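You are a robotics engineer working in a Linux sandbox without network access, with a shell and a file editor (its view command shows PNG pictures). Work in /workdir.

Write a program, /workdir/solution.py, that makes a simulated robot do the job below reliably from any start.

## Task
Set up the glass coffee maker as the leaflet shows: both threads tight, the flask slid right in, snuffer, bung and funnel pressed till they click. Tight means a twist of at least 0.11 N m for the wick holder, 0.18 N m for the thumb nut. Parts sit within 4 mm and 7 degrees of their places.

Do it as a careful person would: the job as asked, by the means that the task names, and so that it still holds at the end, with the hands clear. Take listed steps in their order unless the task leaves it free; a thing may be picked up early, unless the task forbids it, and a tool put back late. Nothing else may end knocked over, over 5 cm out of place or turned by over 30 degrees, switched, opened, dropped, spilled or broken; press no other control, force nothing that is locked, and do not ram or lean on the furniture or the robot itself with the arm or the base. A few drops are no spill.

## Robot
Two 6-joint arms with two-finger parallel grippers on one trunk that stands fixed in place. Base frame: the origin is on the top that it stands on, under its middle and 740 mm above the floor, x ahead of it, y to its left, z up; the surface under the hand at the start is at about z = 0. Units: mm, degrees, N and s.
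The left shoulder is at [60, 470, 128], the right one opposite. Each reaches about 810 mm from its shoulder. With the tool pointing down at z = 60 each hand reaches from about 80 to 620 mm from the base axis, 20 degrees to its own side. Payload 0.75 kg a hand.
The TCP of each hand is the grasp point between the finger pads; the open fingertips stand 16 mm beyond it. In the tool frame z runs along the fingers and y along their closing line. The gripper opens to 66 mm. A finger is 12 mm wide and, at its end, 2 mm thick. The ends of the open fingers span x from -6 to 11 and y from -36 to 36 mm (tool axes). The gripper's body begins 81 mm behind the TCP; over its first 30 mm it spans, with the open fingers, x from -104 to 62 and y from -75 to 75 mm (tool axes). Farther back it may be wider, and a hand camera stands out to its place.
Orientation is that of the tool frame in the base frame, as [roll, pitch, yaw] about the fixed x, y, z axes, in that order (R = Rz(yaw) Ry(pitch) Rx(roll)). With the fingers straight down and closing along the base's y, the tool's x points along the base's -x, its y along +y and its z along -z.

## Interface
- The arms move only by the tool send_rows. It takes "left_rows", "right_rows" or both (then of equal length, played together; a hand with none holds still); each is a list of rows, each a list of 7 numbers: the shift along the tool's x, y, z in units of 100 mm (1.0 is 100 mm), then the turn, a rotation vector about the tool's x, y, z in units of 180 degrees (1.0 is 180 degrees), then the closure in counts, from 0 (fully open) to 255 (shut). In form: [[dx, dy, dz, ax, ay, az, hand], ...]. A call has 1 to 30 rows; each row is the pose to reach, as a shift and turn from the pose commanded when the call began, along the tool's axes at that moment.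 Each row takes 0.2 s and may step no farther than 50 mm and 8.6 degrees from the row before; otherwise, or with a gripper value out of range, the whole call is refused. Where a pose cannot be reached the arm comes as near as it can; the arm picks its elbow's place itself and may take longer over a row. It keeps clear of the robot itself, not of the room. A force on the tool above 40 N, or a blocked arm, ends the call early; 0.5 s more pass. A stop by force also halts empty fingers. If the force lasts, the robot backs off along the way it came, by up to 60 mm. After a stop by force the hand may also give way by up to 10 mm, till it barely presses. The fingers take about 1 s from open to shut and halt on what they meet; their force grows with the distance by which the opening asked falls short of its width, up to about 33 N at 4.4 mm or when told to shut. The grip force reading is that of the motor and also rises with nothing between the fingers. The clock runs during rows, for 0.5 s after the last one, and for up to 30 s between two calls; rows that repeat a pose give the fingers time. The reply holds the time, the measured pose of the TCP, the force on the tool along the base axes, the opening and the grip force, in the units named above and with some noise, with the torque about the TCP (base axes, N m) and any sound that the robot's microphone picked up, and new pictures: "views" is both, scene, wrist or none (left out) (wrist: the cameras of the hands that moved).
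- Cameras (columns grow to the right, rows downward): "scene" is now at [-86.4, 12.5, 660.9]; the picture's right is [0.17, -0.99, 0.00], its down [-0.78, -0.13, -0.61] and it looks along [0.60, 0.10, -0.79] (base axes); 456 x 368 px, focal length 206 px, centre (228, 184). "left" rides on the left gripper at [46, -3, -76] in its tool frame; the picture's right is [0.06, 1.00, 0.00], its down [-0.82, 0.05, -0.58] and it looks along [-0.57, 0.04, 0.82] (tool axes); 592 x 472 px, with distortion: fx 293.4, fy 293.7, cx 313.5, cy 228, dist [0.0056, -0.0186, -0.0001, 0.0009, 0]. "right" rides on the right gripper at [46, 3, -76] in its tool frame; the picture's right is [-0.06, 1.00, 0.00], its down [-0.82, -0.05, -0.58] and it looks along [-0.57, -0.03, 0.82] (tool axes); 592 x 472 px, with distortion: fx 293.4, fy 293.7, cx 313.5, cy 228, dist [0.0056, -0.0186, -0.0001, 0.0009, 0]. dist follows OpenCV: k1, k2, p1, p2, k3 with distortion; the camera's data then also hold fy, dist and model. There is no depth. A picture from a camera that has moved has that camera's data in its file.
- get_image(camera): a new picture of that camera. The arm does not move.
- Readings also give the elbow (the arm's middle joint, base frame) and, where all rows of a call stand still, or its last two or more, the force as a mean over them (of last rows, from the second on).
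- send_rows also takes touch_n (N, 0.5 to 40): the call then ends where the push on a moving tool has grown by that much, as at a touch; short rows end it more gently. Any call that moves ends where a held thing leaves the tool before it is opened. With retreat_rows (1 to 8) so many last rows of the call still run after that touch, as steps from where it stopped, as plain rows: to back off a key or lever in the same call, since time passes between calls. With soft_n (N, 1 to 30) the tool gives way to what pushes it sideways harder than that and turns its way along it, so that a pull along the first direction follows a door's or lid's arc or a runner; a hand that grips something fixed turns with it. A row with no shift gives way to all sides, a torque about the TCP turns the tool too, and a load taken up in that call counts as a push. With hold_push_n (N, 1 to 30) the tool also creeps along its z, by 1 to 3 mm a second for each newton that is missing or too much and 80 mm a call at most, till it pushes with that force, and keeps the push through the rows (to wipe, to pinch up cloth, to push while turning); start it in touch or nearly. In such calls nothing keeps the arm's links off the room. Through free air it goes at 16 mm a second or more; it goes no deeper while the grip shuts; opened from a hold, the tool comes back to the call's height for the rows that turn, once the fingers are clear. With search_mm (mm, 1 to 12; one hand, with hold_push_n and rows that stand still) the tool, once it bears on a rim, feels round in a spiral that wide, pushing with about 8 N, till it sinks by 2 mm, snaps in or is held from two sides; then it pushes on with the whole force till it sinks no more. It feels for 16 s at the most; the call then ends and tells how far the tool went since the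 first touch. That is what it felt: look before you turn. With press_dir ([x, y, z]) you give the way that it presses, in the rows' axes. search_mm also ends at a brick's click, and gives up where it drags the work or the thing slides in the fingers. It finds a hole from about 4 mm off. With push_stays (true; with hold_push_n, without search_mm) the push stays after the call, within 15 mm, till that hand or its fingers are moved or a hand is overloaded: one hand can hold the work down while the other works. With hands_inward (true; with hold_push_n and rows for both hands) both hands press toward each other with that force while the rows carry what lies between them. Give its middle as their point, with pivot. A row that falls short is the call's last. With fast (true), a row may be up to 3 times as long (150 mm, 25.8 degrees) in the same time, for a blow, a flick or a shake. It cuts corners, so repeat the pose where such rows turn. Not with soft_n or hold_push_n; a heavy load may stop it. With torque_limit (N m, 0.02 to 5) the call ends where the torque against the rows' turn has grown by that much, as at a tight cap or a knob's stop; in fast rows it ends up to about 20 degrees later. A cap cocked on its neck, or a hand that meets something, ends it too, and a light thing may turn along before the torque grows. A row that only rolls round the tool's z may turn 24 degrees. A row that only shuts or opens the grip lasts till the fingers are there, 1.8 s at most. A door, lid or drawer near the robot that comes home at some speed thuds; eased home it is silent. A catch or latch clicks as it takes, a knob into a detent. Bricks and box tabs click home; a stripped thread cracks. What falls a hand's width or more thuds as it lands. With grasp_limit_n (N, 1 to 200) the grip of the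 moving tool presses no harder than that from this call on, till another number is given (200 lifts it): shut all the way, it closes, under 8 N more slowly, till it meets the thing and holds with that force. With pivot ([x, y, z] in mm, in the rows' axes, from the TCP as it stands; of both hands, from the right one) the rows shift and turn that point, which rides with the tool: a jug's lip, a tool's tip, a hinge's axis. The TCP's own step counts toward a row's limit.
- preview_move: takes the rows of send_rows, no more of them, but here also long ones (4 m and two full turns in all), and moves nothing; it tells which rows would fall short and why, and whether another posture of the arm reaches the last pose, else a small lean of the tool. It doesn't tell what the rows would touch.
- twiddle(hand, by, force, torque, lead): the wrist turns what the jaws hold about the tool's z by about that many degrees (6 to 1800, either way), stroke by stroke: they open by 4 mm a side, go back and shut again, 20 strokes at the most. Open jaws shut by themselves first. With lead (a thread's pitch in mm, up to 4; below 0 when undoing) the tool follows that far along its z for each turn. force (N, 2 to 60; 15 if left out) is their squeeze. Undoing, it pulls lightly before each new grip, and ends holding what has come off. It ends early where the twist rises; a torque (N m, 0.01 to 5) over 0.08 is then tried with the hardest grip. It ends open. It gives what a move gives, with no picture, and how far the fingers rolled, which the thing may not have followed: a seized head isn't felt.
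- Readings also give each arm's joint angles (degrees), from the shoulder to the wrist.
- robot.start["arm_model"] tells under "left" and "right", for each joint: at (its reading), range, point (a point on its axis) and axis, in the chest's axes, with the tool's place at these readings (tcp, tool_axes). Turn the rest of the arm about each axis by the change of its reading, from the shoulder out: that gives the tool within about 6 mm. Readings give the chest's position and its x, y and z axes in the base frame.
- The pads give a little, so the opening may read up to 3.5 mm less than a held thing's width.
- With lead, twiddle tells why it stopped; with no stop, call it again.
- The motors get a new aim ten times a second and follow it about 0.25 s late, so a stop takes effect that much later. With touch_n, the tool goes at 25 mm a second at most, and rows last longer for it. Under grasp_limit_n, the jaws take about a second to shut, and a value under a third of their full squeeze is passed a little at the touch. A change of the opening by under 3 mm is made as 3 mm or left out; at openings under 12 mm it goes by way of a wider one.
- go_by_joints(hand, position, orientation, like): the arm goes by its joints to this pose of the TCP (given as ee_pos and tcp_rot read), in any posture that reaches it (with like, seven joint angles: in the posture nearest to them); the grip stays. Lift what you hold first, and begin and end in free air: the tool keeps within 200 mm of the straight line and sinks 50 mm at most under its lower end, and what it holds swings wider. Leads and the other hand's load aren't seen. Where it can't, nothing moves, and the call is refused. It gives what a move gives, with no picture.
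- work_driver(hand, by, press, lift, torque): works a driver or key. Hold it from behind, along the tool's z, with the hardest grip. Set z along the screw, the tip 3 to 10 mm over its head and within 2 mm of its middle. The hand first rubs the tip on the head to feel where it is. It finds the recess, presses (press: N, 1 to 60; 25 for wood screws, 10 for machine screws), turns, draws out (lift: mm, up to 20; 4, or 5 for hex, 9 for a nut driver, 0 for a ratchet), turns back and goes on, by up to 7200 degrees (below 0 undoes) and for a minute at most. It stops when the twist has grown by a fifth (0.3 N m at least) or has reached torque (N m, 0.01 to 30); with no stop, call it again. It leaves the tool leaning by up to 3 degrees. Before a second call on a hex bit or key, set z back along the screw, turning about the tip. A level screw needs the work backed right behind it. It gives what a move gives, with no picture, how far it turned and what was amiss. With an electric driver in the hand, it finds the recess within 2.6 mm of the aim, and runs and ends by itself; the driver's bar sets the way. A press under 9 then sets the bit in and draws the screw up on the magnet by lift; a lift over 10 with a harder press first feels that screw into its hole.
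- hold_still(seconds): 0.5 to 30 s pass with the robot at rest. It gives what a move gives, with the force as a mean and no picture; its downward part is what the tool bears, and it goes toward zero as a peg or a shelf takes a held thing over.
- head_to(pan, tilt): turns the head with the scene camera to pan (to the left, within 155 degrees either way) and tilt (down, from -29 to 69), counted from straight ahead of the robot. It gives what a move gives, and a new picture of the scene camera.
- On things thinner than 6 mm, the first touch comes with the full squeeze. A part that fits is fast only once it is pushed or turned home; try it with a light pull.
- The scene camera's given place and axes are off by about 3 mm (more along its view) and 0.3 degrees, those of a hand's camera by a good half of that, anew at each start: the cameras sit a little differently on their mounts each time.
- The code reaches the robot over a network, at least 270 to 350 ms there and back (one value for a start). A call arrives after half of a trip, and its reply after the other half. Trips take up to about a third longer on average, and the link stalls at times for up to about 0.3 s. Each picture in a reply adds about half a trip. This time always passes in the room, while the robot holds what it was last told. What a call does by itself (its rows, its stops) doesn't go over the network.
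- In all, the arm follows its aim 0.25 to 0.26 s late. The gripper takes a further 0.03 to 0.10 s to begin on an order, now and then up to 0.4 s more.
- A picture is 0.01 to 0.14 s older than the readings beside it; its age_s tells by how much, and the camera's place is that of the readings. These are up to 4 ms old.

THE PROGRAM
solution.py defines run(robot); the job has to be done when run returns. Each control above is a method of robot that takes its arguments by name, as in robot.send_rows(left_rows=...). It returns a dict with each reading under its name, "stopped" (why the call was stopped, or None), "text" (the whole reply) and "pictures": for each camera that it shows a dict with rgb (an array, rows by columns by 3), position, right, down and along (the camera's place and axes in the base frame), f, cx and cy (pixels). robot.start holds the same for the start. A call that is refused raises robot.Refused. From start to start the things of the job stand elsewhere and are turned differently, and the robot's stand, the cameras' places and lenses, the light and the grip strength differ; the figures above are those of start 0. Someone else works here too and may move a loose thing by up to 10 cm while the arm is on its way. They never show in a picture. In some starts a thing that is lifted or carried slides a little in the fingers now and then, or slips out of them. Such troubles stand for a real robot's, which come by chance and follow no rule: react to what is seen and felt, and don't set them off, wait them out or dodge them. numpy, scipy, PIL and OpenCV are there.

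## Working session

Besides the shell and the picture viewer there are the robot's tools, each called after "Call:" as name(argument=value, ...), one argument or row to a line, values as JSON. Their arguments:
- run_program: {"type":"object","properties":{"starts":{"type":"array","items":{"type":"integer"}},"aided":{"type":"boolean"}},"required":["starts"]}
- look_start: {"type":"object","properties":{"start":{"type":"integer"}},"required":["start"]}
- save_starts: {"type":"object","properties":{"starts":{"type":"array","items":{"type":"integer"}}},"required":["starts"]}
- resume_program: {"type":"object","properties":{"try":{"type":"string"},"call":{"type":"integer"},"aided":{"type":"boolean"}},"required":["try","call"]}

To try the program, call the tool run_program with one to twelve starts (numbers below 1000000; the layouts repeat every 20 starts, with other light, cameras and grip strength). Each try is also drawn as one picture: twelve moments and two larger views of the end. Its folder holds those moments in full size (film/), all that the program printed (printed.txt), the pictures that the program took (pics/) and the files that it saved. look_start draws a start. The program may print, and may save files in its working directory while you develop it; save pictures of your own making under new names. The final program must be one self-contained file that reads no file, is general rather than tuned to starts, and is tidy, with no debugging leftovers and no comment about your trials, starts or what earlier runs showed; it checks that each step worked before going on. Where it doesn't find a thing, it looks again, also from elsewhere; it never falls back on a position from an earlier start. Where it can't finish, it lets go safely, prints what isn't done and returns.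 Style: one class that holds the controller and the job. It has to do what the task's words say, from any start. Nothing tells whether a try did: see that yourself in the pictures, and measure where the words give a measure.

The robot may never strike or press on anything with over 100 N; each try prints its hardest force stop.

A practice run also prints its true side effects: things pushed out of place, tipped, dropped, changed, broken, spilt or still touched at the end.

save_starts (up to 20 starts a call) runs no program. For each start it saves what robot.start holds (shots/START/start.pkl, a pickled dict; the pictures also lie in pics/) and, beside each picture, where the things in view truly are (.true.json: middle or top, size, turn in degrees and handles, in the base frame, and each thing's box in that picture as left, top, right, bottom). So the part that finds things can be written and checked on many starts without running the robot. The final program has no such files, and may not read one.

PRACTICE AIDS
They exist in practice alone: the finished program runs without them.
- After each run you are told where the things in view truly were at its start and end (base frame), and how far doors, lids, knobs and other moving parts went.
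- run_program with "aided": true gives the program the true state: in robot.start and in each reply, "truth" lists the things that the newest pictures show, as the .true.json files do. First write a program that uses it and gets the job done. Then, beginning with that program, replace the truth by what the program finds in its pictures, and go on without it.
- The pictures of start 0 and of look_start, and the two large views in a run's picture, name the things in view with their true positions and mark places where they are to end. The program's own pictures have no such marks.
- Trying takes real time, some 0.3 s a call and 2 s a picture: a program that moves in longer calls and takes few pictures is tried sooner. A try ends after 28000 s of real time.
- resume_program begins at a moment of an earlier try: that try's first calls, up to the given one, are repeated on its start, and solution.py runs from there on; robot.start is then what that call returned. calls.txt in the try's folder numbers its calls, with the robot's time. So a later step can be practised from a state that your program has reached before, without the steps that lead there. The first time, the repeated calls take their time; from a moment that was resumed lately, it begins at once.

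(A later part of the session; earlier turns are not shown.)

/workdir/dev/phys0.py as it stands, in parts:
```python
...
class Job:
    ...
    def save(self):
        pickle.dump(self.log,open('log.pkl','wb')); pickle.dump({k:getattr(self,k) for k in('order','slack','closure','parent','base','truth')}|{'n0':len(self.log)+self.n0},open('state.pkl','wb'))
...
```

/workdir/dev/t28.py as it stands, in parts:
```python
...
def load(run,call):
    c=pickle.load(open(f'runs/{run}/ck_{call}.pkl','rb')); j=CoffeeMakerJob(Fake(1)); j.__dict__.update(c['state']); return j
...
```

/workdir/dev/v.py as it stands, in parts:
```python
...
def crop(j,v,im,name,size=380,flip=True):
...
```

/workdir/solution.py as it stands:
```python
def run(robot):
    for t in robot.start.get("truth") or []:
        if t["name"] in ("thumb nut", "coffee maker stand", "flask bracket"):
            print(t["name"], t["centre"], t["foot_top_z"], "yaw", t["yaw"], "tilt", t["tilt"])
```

```bash
cd /workdir && d=runs/067_start413; wc -l $d/calls.txt; awk '$4!="send_rows"' $d/calls.txt | sed -n 1,200p | awk '$1>380 && $1<900' | tr '\n' ';'; echo; grep -n "does not get tight" -B45 -A8 old/final2.py | sed -n 1,150p
```

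```text
1034 runs/067_start413/calls.txt
384 806.5 s get_image;393 823.8 s get_image;401 851.9 s get_image;435 905.9 s get_image;467 957.5 s get_image;508 1039.0 s get_image;515 1057.2 s get_image;522 1078.2 s get_image;526 1093.8 s get_image;533 1111.1 s get_image;542 1128.4 s get_image;574 1180.1 s get_image;606 1231.6 s get_image;645 1300.0 s get_image;652 1318.1 s get_image;661 1335.2 s get_image;692 1384.8 s get_image;722 1433.6 s get_image;749 1473.9 s get_image;756 1494.0 s get_image;758 1498.7 s get_image;767 1512.2 s get_image;770 1523.3 s get_image;773 1533.2 s get_image;778 1541.5 s get_image;779 1543.4 s get_image;802 1572.7 s get_image;803 1574.5 s get_image;806 1582.2 s get_image;807 1585.3 s get_image;811 1600.2 s get_image;813 1604.0 s get_image;823 1618.4 s get_image;825 1625.8 s get_image;827 1633.2 s get_image;833 1642.1 s get_image;834 1643.9 s get_image;849 1664.5 s get_image;850 1666.4 s get_image;853 1671.9 s get_image;854 1673.4 s get_image;859 1691.0 s get_image;861 1694.6 s get_image;871 1710.6 s get_image;873 1719.0 s get_image;875 1726.5 s get_image;880 1733.8 s get_image;881 1735.3 s get_image;884 1746.8 s get_image;
1998-        self.swing(hand, WICK, tool, 0, span, push)
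1999-        self.turned[WICK] += span
2000-        if seated and (self.within(WICK, hand) - grasps[0])[2, 3] > -5:
2001-            self.tightness[WICK] += (self.twist(hand) - idle - self.tightness[WICK]) / 2
2002-
2003-    def turn_nut(self, hand, grasps, idle):
2004-        """One stroke with the gripped nut, step by step once it nears its seat, so that it is not stripped."""
2005-        thread, tool, span, angle = THREADS[NUT], self.pose(hand), 5 * (len(grasps) - 1), 0
2006-        self.press(hand, -thread.push * UP)
2007-        while angle < span and self.tightness[NUT] < thread.twist:
2008-            free, twist = thread.run - 120 - self.turned[NUT], self.tightness[NUT]
2009-            step = min(span - angle, max(free, 0.6 * (thread.twist - twist) / NUT_STIFFNESS, 3))
2010-            guard = {"torque_limit": 0.1} if step > 20 else {}
2011-            if not self.swing(hand, NUT, self.level_with(hand, tool), angle, angle + step, thread.push, **guard):
2012-                self.turned[NUT] = max(self.turned[NUT] + 10, thread.run - 120)
2013-                return
2014-            angle += step
2015-            self.turned[NUT] += step
2016-            expected = twist + NUT_STIFFNESS * step * (twist > 0.08 and not guard)
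2017-            felt = self.twist(hand) - idle
2018-            self.tightness[NUT] = min((expected + felt) / 2, felt + 0.03)
2019-
2020-    def screw(self, name):
2021-        """Turn a part down its thread, stroke by stroke, till it is tight."""
2022-        self.seek(name)
2023-        if self.parent[name] != STEPS[name].base:
2024-            self.turned[name] = self.tightness[name] = 0
2025-            self.install(name)
2026-        hand, grasps = self.widest_stroke(name)
2027-        stroke, gap = {WICK: self.turn_wick, NUT: self.turn_nut}[name], loose_gap(name)
2028-        self.park(OTHER[hand])
2029-        if name == NUT:  # the post stands at the stand's edge, where a push on the nut would not keep the stand still
2030-            self.hold_stand(OTHER[hand], [self.joints[hand], *self.solve(hand, self.pose(name) @ grasps[::6])])
2031-        self.grip(hand, gap)
2032-        middle = len(grasps) // 2
2033-        self.go_to_best(hand, backed(self.pose(name) @ grasps[[middle]], 35), np.zeros(1))
2034-        self.confirm(hand, name)
2035-        self.glide(hand, self.pose(name) @ grasps[middle], 5)
2036-        tool, idle = self.pose(hand), []
2037-        for angle in range(0, 15, 3):
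2038-            self.swing(hand, name, tool, angle, angle + 3)
2039-            idle.append(self.twist(hand))
2040-        limit = max(self.turned[name], THREADS[name].run) + 540
2041-        while self.tightness[name] < THREADS[name].twist:
2042-            if self.turned[name] > limit:
2043:                raise RuntimeError(f"the {name} does not get tight")
2044-            turned = (heading_of(self.pose(name) @ grasps[0]) - heading_of(self.pose(hand)) + 30) % 360 - 30
2045-            self.swing(hand, name, self.pose(name) @ grasps[0], turned, 0)
2046-            self.press(hand, np.zeros(3))
2047-            self.resync(hand)
2048-            self.look(hand)
2049-            self.shut_on(hand, name, grasps[0])
2050-            stroke(hand, grasps, np.mean(idle))
2051-            self.press(hand, np.zeros(3))
```

```bash
cd /workdir && sh mk.sh && cmp solution.py old/final2.py && cmp solution.py runs/067_start419/solution.py && echo RESTORED; cat dev/t70.py; python3 dev/t70.py 066 067; ls -la pics/ends.png; ls runs/067_start419/film; cat dev/m6.py 2>/dev/null | head -60; cat mk.sh
```

```text
RESTORED
"""mosaic of the last film frame of runs"""
import sys, glob
from PIL import Image, ImageDraw
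runs=sorted(sum([glob.glob(f'runs/{r}_start*') for r in sys.argv[1:]],[]))
W,H=300,242
im=Image.new('RGB',(W*6,H*((len(runs)+5)//6)))
for i,r in enumerate(runs):
    f=sorted(glob.glob(r+'/film/*.png'))[-1]
    p=Image.open(f).convert('RGB').resize((W,H),Image.LANCZOS)
    ImageDraw.Draw(p).text((3,3),r[-3:],fill=(255,255,0))
    im.paste(p,(W*(i%6),H*(i//6)))
im.save('pics/ends.png')
-rw-r--r-- 1 agent agent 1626865 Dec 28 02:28 pics/ends.png
00_0s.png
01_44s.png
02_87s.png
03_149s.png
04_240s.png
05_375s.png
06_577s.png
07_716s.png
08_893s.png
09_1100s.png
10_1359s.png
11_1609s.png

def run(robot):
    """measure the end state of a finished try"""
    s=pickle.load(open('/workdir/shots/1/start.pkl','rb'))
    j=Dev.__new__(Dev); CoffeeMakerJob.__init__(j,SimpleNamespace(start=s,Refused=robot.Refused))
    j.robot=Proxy(robot); j.read(robot.start); [j.resync(h) for h in HANDS]
    try:
        j.read(j.robot.head_to(pan=0,tilt=66))
        j.put(LENS['scene'],None,lens_pose(j.reply['pictures']['scene']),(3,3,5,.3,.3,.3))
        j.survey_table(j.view('scene'))
        T=j.robot.truth
        j.put(STAND,None,truth_pose(T[STAND]),(1,1,.1,.1,.1,1)); j.turned={WICK:720,NUT:2160}
        for n in STEPS: j.put(n,STEPS[n].base,j.seat_of(n),(1,1,1,1,1,1))
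        lay=layout(int(open('/workdir/dev/which').read()))
        j.put(RACK,None,lay[RACK],(3,3,1,1,1,3)); j.lost=set()
        for hand in HANDS:
            if SNUFFER in T and WICK in T: break
            try:
                j.peer(hand,j.pose(SNUFFER)[:3,3]+5*UP,190,12); j.park(hand)
            except RuntimeError as e: print(hand,e)
        S=truth_pose(T[STAND])
        for n in STEPS:
            t=T.get(n)
            print(n, 'not in view' if t is None else f"{moved(inv(S),np.array(t['centre'],float)).round(1)} z{t['foot_top_z']} tilt {t['tilt']}")
    except Exception: print(traceback.format_exc(limit=-3))
cat src/[a-z]_*.py ${1:+dev/harness.py dev/$1.py} > solution.py; python3 -c "import solution"
rm -f log.txt looks.pkl sends.pkl
```

View /workdir/pics/ends.png

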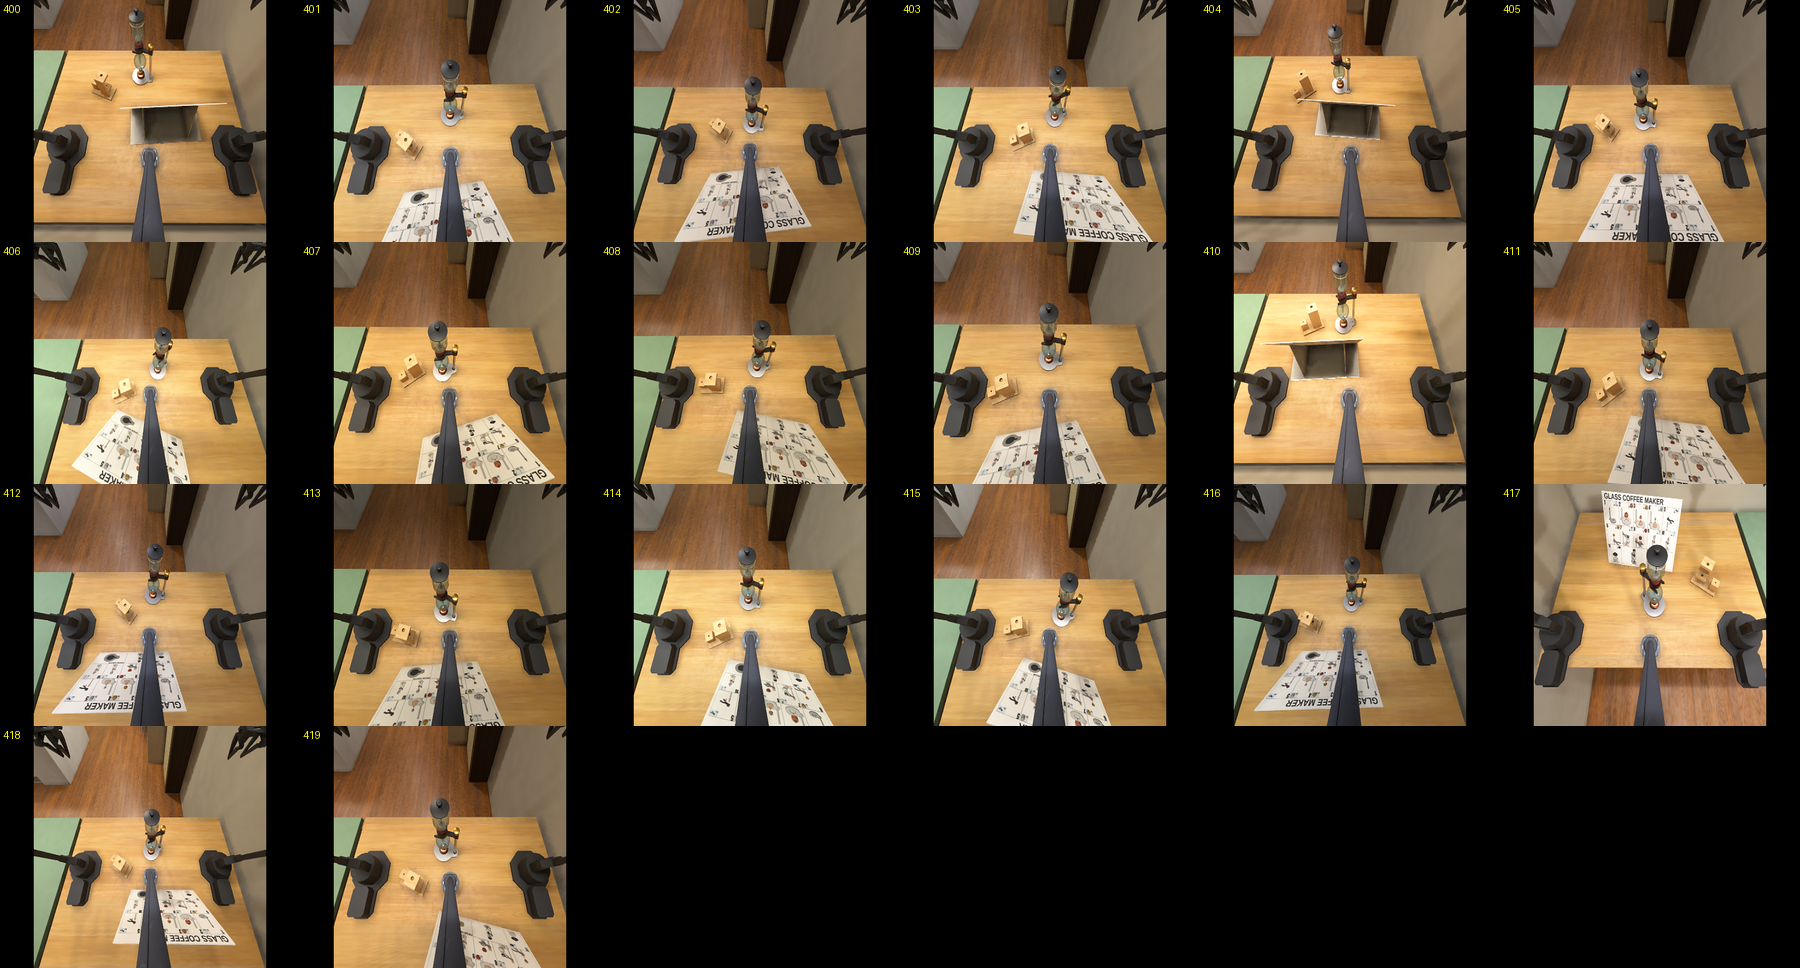

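View /workdir/runs/067_start419/film.png

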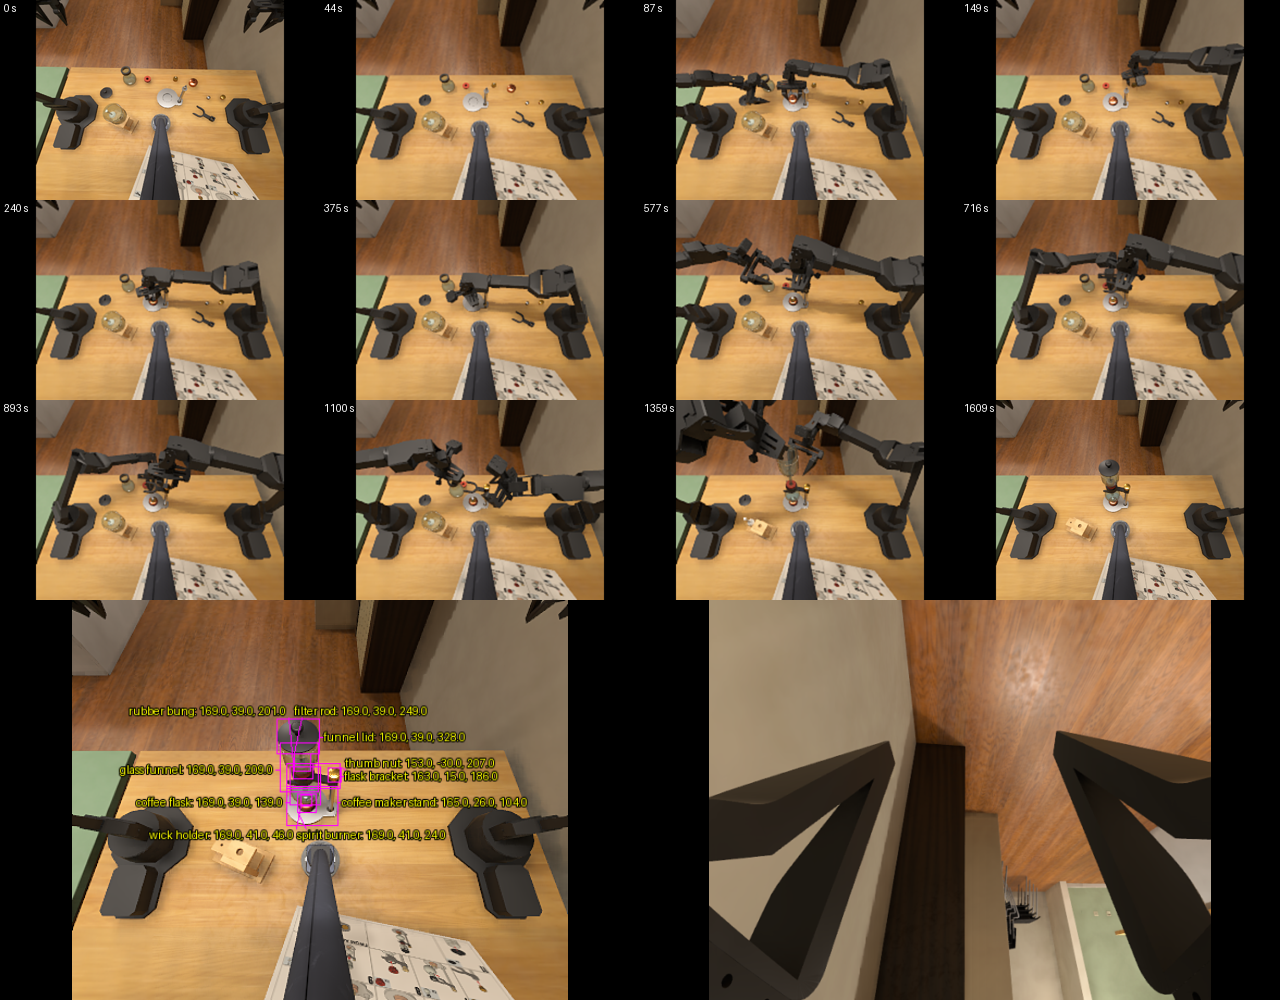

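View /workdir/runs/067_start412/film.png

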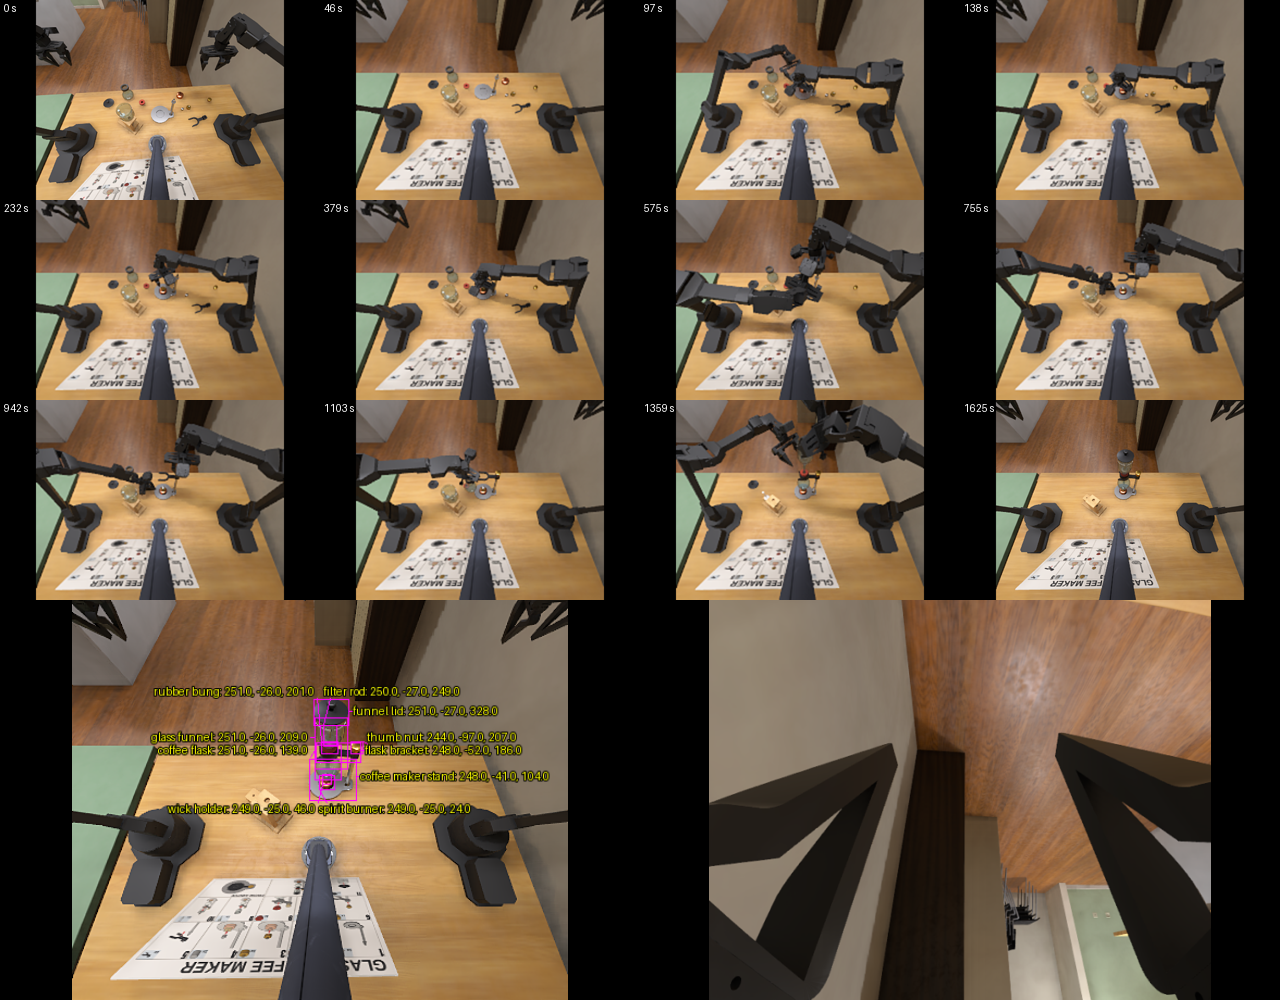

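```bash
cd /workdir && for s in 412 419; do echo == $s; sed -n 1,24p runs/067_start$s/calls.txt | tr '\n' ';'; echo; ls runs/067_start$s/pics | head -24 | tr '\n' ' '; echo; done; python3 - <<'E'
import json,glob
for s in (412,419):
    for f in sorted(glob.glob(f'/workdir/runs/067_start{s}/pics/*.json'))[:14]:
        j=json.load(open(f)); print(s,f.split('/')[-1],[round(x) for x in j['position']])
E
```

```text
== 412
1 1.3 s head_to;2 4.7 s send_rows;3 8.4 s send_rows;4 8.8 s get_image;5 15.0 s get_image;6 15.6 s get_image;7 21.9 s send_rows;8 22.2 s get_image;9 30.1 s send_rows;10 35.7 s send_rows;11 36.0 s get_image;12 45.8 s send_rows;13 46.1 s get_image;14 52.6 s send_rows;15 53.0 s get_image;16 58.5 s send_rows;17 58.9 s get_image;18 62.1 s send_rows;19 62.5 s get_image;20 64.2 s send_rows;21 65.5 s send_rows;22 66.9 s send_rows;23 68.2 s send_rows;24 69.5 s send_rows;
000_left.json 000_left.png 000_right.json 000_right.png 000_scene.json 000_scene.png 001_scene.json 001_scene.png 005_scene.json 005_scene.png 006_left.json 006_left.png 008_right.json 008_right.png 011_left.json 011_left.png 016_right.json 016_right.png 019_scene.json 019_scene.png 022_right.json 022_right.png 025_right.json 025_right.png 
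== 419
1 1.2 s head_to;2 4.7 s send_rows;3 7.8 s send_rows;4 8.1 s get_image;5 14.0 s get_image;6 14.6 s get_image;7 21.1 s send_rows;8 21.4 s get_image;9 29.4 s send_rows;10 34.8 s send_rows;11 35.2 s get_image;12 44.1 s send_rows;13 44.4 s get_image;14 50.6 s send_rows;15 51.0 s get_image;16 56.3 s send_rows;17 56.7 s get_image;18 60.1 s send_rows;19 60.4 s get_image;20 62.2 s send_rows;21 63.4 s send_rows;22 64.7 s send_rows;23 65.9 s send_rows;24 67.2 s send_rows;
000_left.json 000_left.png 000_right.json 000_right.png 000_scene.json 000_scene.png 001_scene.json 001_scene.png 005_scene.json 005_scene.png 006_left.json 006_left.png 008_right.json 008_right.png 011_left.json 011_left.png 016_right.json 016_right.png 019_scene.json 019_scene.png 022_right.json 022_right.png 025_right.json 025_right.png 
412 000_left.json [351, 469, 368]
412 000_right.json [254, -289, 375]
412 000_scene.json [-92, -5, 653]
412 001_scene.json [-101, 0, 645]
412 005_scene.json [-101, 0, 645]
412 006_left.json [316, 422, 463]
412 008_right.json [319, -422, 462]
412 011_left.json [298, 167, 312]
412 016_right.json [316, -140, 341]
412 019_scene.json [-101, 0, 645]
412 022_right.json [335, -448, 290]
412 025_right.json [316, -180, 180]
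412 027_right.json [314, -177, 133]
412 040_right.json [313, -176, 154]
419 000_left.json [352, 469, 368]
419 000_right.json [316, -382, 375]
419 000_scene.json [-104, 1, 642]
419 001_scene.json [-101, 0, 645]
419 005_scene.json [-100, 0, 645]
419 006_left.json [317, 422, 463]
419 008_right.json [316, -422, 463]
419 011_left.json [280, 77, 337]
419 016_right.json [280, -145, 340]
419 019_scene.json [-100, 0, 645]
419 022_right.json [240, -296, 287]
419 025_right.json [263, -192, 184]
419 027_right.json [257, -188, 137]
419 039_right.json [255, -185, 156]
```

```bash
cd /workdir && python3 - <<'E'
from PIL import Image, ImageDraw
im=Image.new('RGB',(3*600,2*330))
for r,s in enumerate((412,419)):
    for c,n in enumerate(('001','005','019')):
        p=Image.open(f'runs/067_start{s}/pics/{n}_scene.png').convert('RGB')
        w,h=p.size
        p=p.crop((w//2-120,h//2-70,w//2+120,h//2+62)).resize((600,330),Image.LANCZOS)
        ImageDraw.Draw(p).text((4,4),f'{s} {n}',fill=(255,255,0))
        im.paste(p,(600*c,330*r))
im.save('pics/stand_shift.png')
E
```

```text
(no output)
```

View /workdir/pics/stand_shift.png

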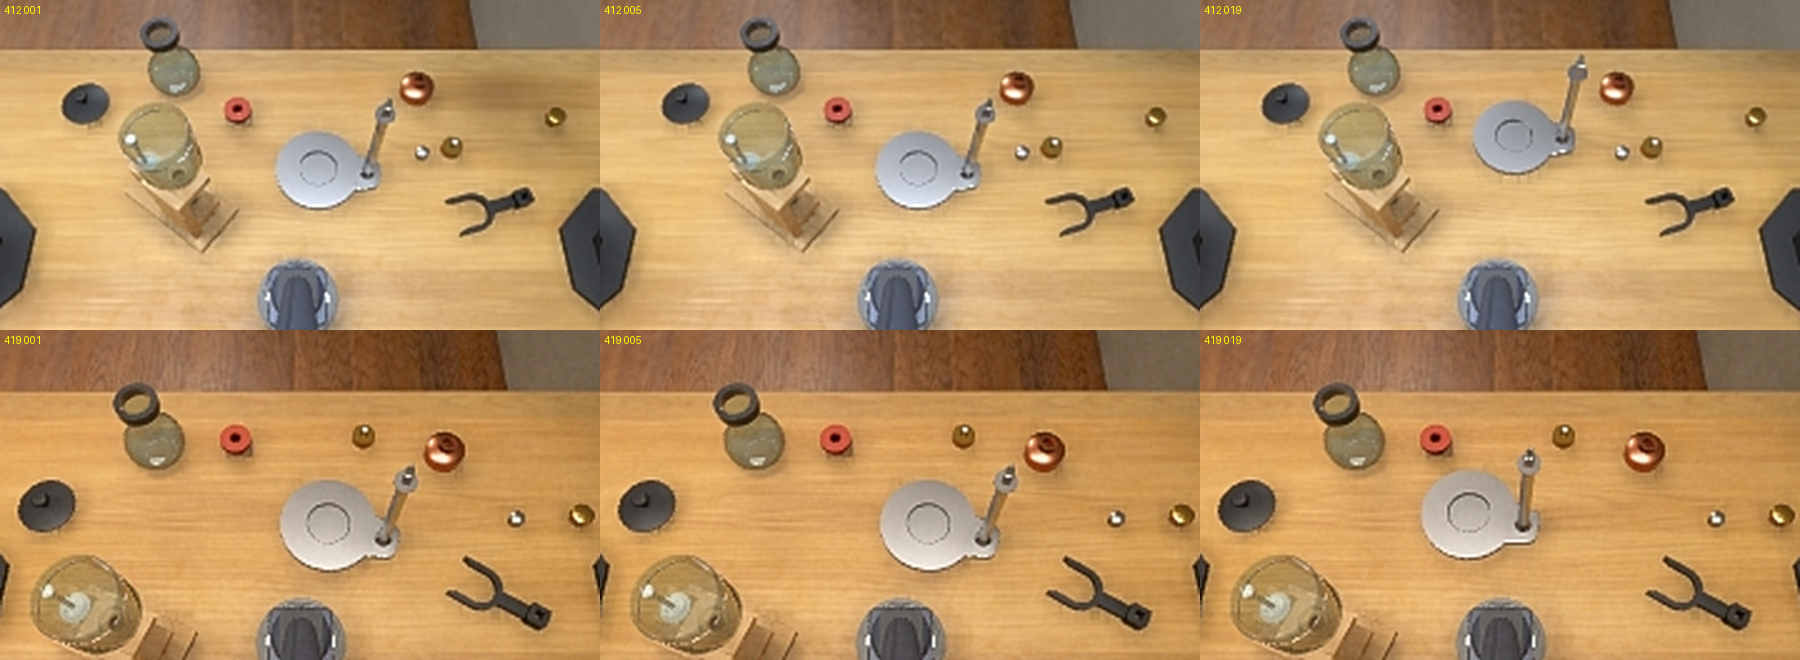

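```bash
cd /workdir && cat > solution.py <<'E'
def run(robot):
    print({k: robot.start.get(k) for k in ("clock", "left_ee_pos", "right_ee_pos")})
    for t in robot.start.get("truth") or []:
        if t["name"] == "coffee maker stand":
            print(t["name"], t["centre"], t["foot_top_z"], "yaw", t["yaw"])
E
```

```text
(no output)
```

Call:
resume_program(
  try="067_start419",
  call=8,
  aided=true,
)

```text
start 419: the program ran to its end; ended at 22 s after 0 calls; force stops 0; side effects: none; picture: runs/069_start419/film.png
truly, at the start (base frame, mm): coffee maker stand middle [151.0, -50.0, 104.0], turned 72.0 degrees; spirit burner middle [259.0, -195.0, 18.0], turned 115.0 degrees; flask bracket middle [59.0, -242.0, 10.0], turned 59.0 degrees; coffee flask middle [265.0, 195.0, 63.0], turned 66.0 degrees; filter rod middle [35.0, 252.0, 75.0], turned 67.0 degrees; funnel lid middle [182.0, 334.0, 17.0], turned 98.0 degrees; wick holder middle [287.0, -87.0, 14.0], turned 100.0 degrees; snuffer cap middle [162.0, -279.0, 9.0], turned 126.0 degrees; thumb nut middle [164.0, -360.0, 12.0], turned 89.0 degrees; rubber bung middle [276.0, 89.0, 12.0], turned 91.0 degrees; glass funnel middle [3.0, 178.0, 127.0], turned 67.0 degrees
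truly, at the end (base frame, mm): coffee maker stand middle [151.0, -50.0, 104.0], turned 72.0 degrees; spirit burner middle [259.0, -195.0, 18.0], turned 115.0 degrees; flask bracket middle [59.0, -242.0, 10.0], turned 59.0 degrees; coffee flask middle [265.0, 195.0, 63.0], turned 66.0 degrees; filter rod middle [35.0, 252.0, 75.0], turned 67.0 degrees; funnel lid middle [182.0, 334.0, 17.0], turned 98.0 degrees; wick holder middle [287.0, -87.0, 14.0], turned 100.0 degrees; snuffer cap middle [162.0, -279.0, 9.0], turned 126.0 degrees; thumb nut middle [164.0, -360.0, 12.0], turned 89.0 degrees; rubber bung middle [276.0, 89.0, 12.0], turned 91.0 degrees; glass funnel middle [3.0, 178.0, 127.0], turned 67.0 degrees; funnel holder middle [11.0, 207.0, 65.0], turned 67.0 degrees
{'clock': 21.4, 'left_ee_pos': [261.3, 64.6, 251.2], 'right_ee_pos': [384.4, -412.5, 407.4]}
coffee maker stand [151.0, -50.0, 104.0] [0.0, 207.0] yaw 72.0
```

Call:
resume_program(
  try="067_start412",
  call=8,
  aided=true,
)

```text
start 412: the program ran to its end; ended at 23 s after 0 calls; force stops 0; side effects: none; picture: runs/070_start412/film.png
truly, at the start (base frame, mm): coffee maker stand middle [192.0, -45.0, 104.0], turned 84.0 degrees; spirit burner middle [332.0, -188.0, 18.0], turned 120.0 degrees; flask bracket middle [133.0, -276.0, 10.0], turned 105.0 degrees; coffee flask middle [349.0, 193.0, 63.0], turned 82.0 degrees; filter rod middle [177.0, 205.0, 75.0], turned 53.0 degrees; funnel lid middle [307.0, 334.0, 17.0], turned 59.0 degrees; wick holder middle [229.0, -232.0, 14.0], turned 117.0 degrees; snuffer cap middle [219.0, -187.0, 9.0], turned 90.0 degrees; thumb nut middle [277.0, -396.0, 12.0], turned 102.0 degrees; rubber bung middle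 [288.0, 93.0, 12.0], turned 60.0 degrees; glass funnel middle [129.0, 141.0, 127.0], turned 53.0 degrees
truly, at the end (base frame, mm): coffee maker stand middle [192.0, -45.0, 104.0], turned 84.0 degrees; spirit burner middle [332.0, -188.0, 18.0], turned 120.0 degrees; flask bracket middle [133.0, -276.0, 10.0], turned 105.0 degrees; coffee flask middle [349.0, 193.0, 63.0], turned 82.0 degrees; filter rod middle [177.0, 205.0, 75.0], turned 53.0 degrees; funnel lid middle [307.0, 334.0, 17.0], turned 59.0 degrees; wick holder middle [229.0, -232.0, 14.0], turned 117.0 degrees; snuffer cap middle [219.0, -187.0, 9.0], turned 90.0 degrees; thumb nut middle [277.0, -396.0, 12.0], turned 102.0 degrees; rubber bung middle [288.0, 93.0, 12.0], turned 60.0 degrees; glass funnel middle [129.0, 141.0, 127.0], turned 53.0 degrees; funnel holder middle [143.0, 168.0, 65.0], turned 53.0 degrees; leaflet middle [-160.0, 93.0, 133.0], turned 90.0 degrees
{'clock': 22.2, 'left_ee_pos': [267.1, 110.0, 251.4], 'right_ee_pos': [386.8, -412.3, 405.7]}
coffee maker stand [192.0, -45.0, 104.0] [0.0, 207.0] yaw 84.0
```

Call:
resume_program(
  try="067_start419",
  call=11,
  aided=true,
)

```text
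start 419: the program ran to its end; ended at 36 s after 0 calls; force stops 0; side effects: none; picture: runs/071_start419/film.png
truly, at the start (base frame, mm): coffee maker stand middle [151.0, -50.0, 104.0], turned 72.0 degrees; spirit burner middle [259.0, -195.0, 18.0], turned 115.0 degrees; flask bracket middle [59.0, -242.0, 10.0], turned 59.0 degrees; coffee flask middle [265.0, 195.0, 63.0], turned 66.0 degrees; filter rod middle [35.0, 252.0, 75.0], turned 67.0 degrees; funnel lid middle [182.0, 334.0, 17.0], turned 98.0 degrees; wick holder middle [287.0, -87.0, 14.0], turned 100.0 degrees; snuffer cap middle [162.0, -279.0, 9.0], turned 126.0 degrees; thumb nut middle [164.0, -360.0, 12.0], turned 89.0 degrees; rubber bung middle [276.0, 89.0, 12.0], turned 91.0 degrees; glass funnel middle [3.0, 178.0, 127.0], turned 67.0 degrees
truly, at the end (base frame, mm): coffee maker stand middle [167.0, 27.0, 104.0], turned 76.0 degrees; spirit burner middle [259.0, -195.0, 18.0], turned 115.0 degrees; flask bracket middle [59.0, -242.0, 10.0], turned 59.0 degrees; coffee flask middle [265.0, 195.0, 63.0], turned 66.0 degrees; filter rod middle [35.0, 252.0, 75.0], turned 67.0 degrees; funnel lid middle [182.0, 334.0, 17.0], turned 98.0 degrees; wick holder middle [287.0, -87.0, 14.0], turned 100.0 degrees; snuffer cap middle [162.0, -279.0, 9.0], turned 126.0 degrees; thumb nut middle [164.0, -360.0, 12.0], turned 89.0 degrees; rubber bung middle [276.0, 89.0, 12.0], turned 91.0 degrees; glass funnel middle [3.0, 178.0, 127.0], turned 67.0 degrees
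{'clock': 35.2, 'left_ee_pos': [386.0, 413.1, 406.5], 'right_ee_pos': [262.1, -133.1, 253.4]}
coffee maker stand [167.0, 27.0, 104.0] [0.0, 207.0] yaw 76.0
```

Call:
resume_program(
  try="067_start412",
  call=11,
  aided=true,
)

```text
start 412: the program ran to its end; ended at 36 s after 0 calls; force stops 0; side effects: none; picture: runs/072_start412/film.png
truly, at the start (base frame, mm): coffee maker stand middle [192.0, -45.0, 104.0], turned 84.0 degrees; spirit burner middle [332.0, -188.0, 18.0], turned 120.0 degrees; flask bracket middle [133.0, -276.0, 10.0], turned 105.0 degrees; coffee flask middle [349.0, 193.0, 63.0], turned 82.0 degrees; filter rod middle [177.0, 205.0, 75.0], turned 53.0 degrees; funnel lid middle [307.0, 334.0, 17.0], turned 59.0 degrees; wick holder middle [229.0, -232.0, 14.0], turned 117.0 degrees; snuffer cap middle [219.0, -187.0, 9.0], turned 90.0 degrees; thumb nut middle [277.0, -396.0, 12.0], turned 102.0 degrees; rubber bung middle [288.0, 93.0, 12.0], turned 60.0 degrees; glass funnel middle [129.0, 141.0, 127.0], turned 53.0 degrees
truly, at the end (base frame, mm): coffee maker stand middle [247.0, -40.0, 104.0], turned 86.0 degrees; spirit burner middle [332.0, -188.0, 18.0], turned 120.0 degrees; flask bracket middle [133.0, -276.0, 10.0], turned 105.0 degrees; coffee flask middle [349.0, 193.0, 63.0], turned 82.0 degrees; filter rod middle [177.0, 205.0, 75.0], turned 53.0 degrees; funnel lid middle [307.0, 334.0, 17.0], turned 59.0 degrees; wick holder middle [229.0, -232.0, 14.0], turned 117.0 degrees; snuffer cap middle [219.0, -187.0, 9.0], turned 90.0 degrees; thumb nut middle [277.0, -396.0, 12.0], turned 102.0 degrees; rubber bung middle [288.0, 93.0, 12.0], turned 60.0 degrees; glass funnel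 middle [129.0, 141.0, 127.0], turned 53.0 degrees; funnel holder middle [143.0, 168.0, 65.0], turned 53.0 degrees
{'clock': 36.0, 'left_ee_pos': [382.8, 421.9, 403.7], 'right_ee_pos': [298.6, -126.7, 254.5]}
coffee maker stand [247.0, -40.0, 104.0] [0.0, 207.0] yaw 86.0
```

```bash
cd /workdir && sh mk.sh && cmp solution.py old/final2.py && for s in 066_start400 067_start412 067_start419; do cmp solution.py runs/$s/solution.py || echo DIFF; done; echo checked; wc -l solution.py; grep -nE "^(class|def|import|from) " solution.py | grep -E "class|import|def run"; echo ---; grep -nEi "open\(|pickle|truth|\.load\(|imwrite|\.save\(|debug|trial|earlier run|start [0-9]" solution.py; echo ---; grep -n "print(" solution.py; echo ---; for d in runs/066_start* runs/067_start*; do echo "$d: $(tr '\n' '|' < $d/printed.txt)"; done
```

```text
checked
2120 solution.py
5:from collections import namedtuple
6:from contextlib import contextmanager, suppress
7:from functools import cache
8:from types import SimpleNamespace
10:import cv2
11:import numpy as np
12:from scipy.spatial import KDTree
13:from scipy.spatial.distance import cdist
14:from scipy.spatial.transform import Rotation
773:class CoffeeMakerJob:
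2119:def run(robot):
---
1014:        before, trials = (self.bias, self.doubt, self.base), []
1020:            trials.append((seen, absent, self.bias, self.doubt, self.base))
1023:        view.seen, view.absent, self.bias, self.doubt, self.base = max(trials, key=lambda trial: len(trial[0]))
---
2095:                print(f"{action.__name__} ({subject}): {mishap}")
2116:        print("Not done: " + ", ".join(undone) if undone else "The coffee maker is set up.")
---
runs/066_start400: install (burner): the burner slipped out of the fingers|install (filter rod): the filter rod is not where it was|The coffee maker is set up.|
runs/066_start401: install (filter rod): the filter rod does not show between the fingers|The coffee maker is set up.|
runs/066_start402: The coffee maker is set up.|
runs/066_start403: install (flask): the flask slipped out of the fingers|The coffee maker is set up.|
runs/066_start404: The coffee maker is set up.|
runs/066_start405: The coffee maker is set up.|
runs/066_start406: The coffee maker is set up.|
runs/066_start407: The coffee maker is set up.|
runs/066_start408: The coffee maker is set up.|
runs/066_start409: install (burner): the burner slipped out of the fingers|install (thumb nut): the thumb nut slipped out of the fingers|The coffee maker is set up.|
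runs/066_start410: install (filter rod): the filter rod is not where it was|The coffee maker is set up.|
runs/066_start411: install (burner): the burner is not where it was|The coffee maker is set up.|
runs/067_start412: The coffee maker is set up.|
runs/067_start413: screw (thumb nut): the thumb nut does not get tight|screw (thumb nut): no clear way for the right arm|screw (thumb nut): the thumb nut is not where it was|screw (thumb nut): the thumb nut does not get tight|The coffee maker is set up.|
runs/067_start414: The coffee maker is set up.|
runs/067_start415: install (bracket): the bracket is not where it was|The coffee maker is set up.|
runs/067_start416: The coffee maker is set up.|
runs/067_start417: install (lid): the right arm was stopped: out of reach|The coffee maker is set up.|
runs/067_start418: install (burner): the burner slipped out of the fingers|The coffee maker is set up.|
runs/067_start419: The coffee maker is set up.|
```

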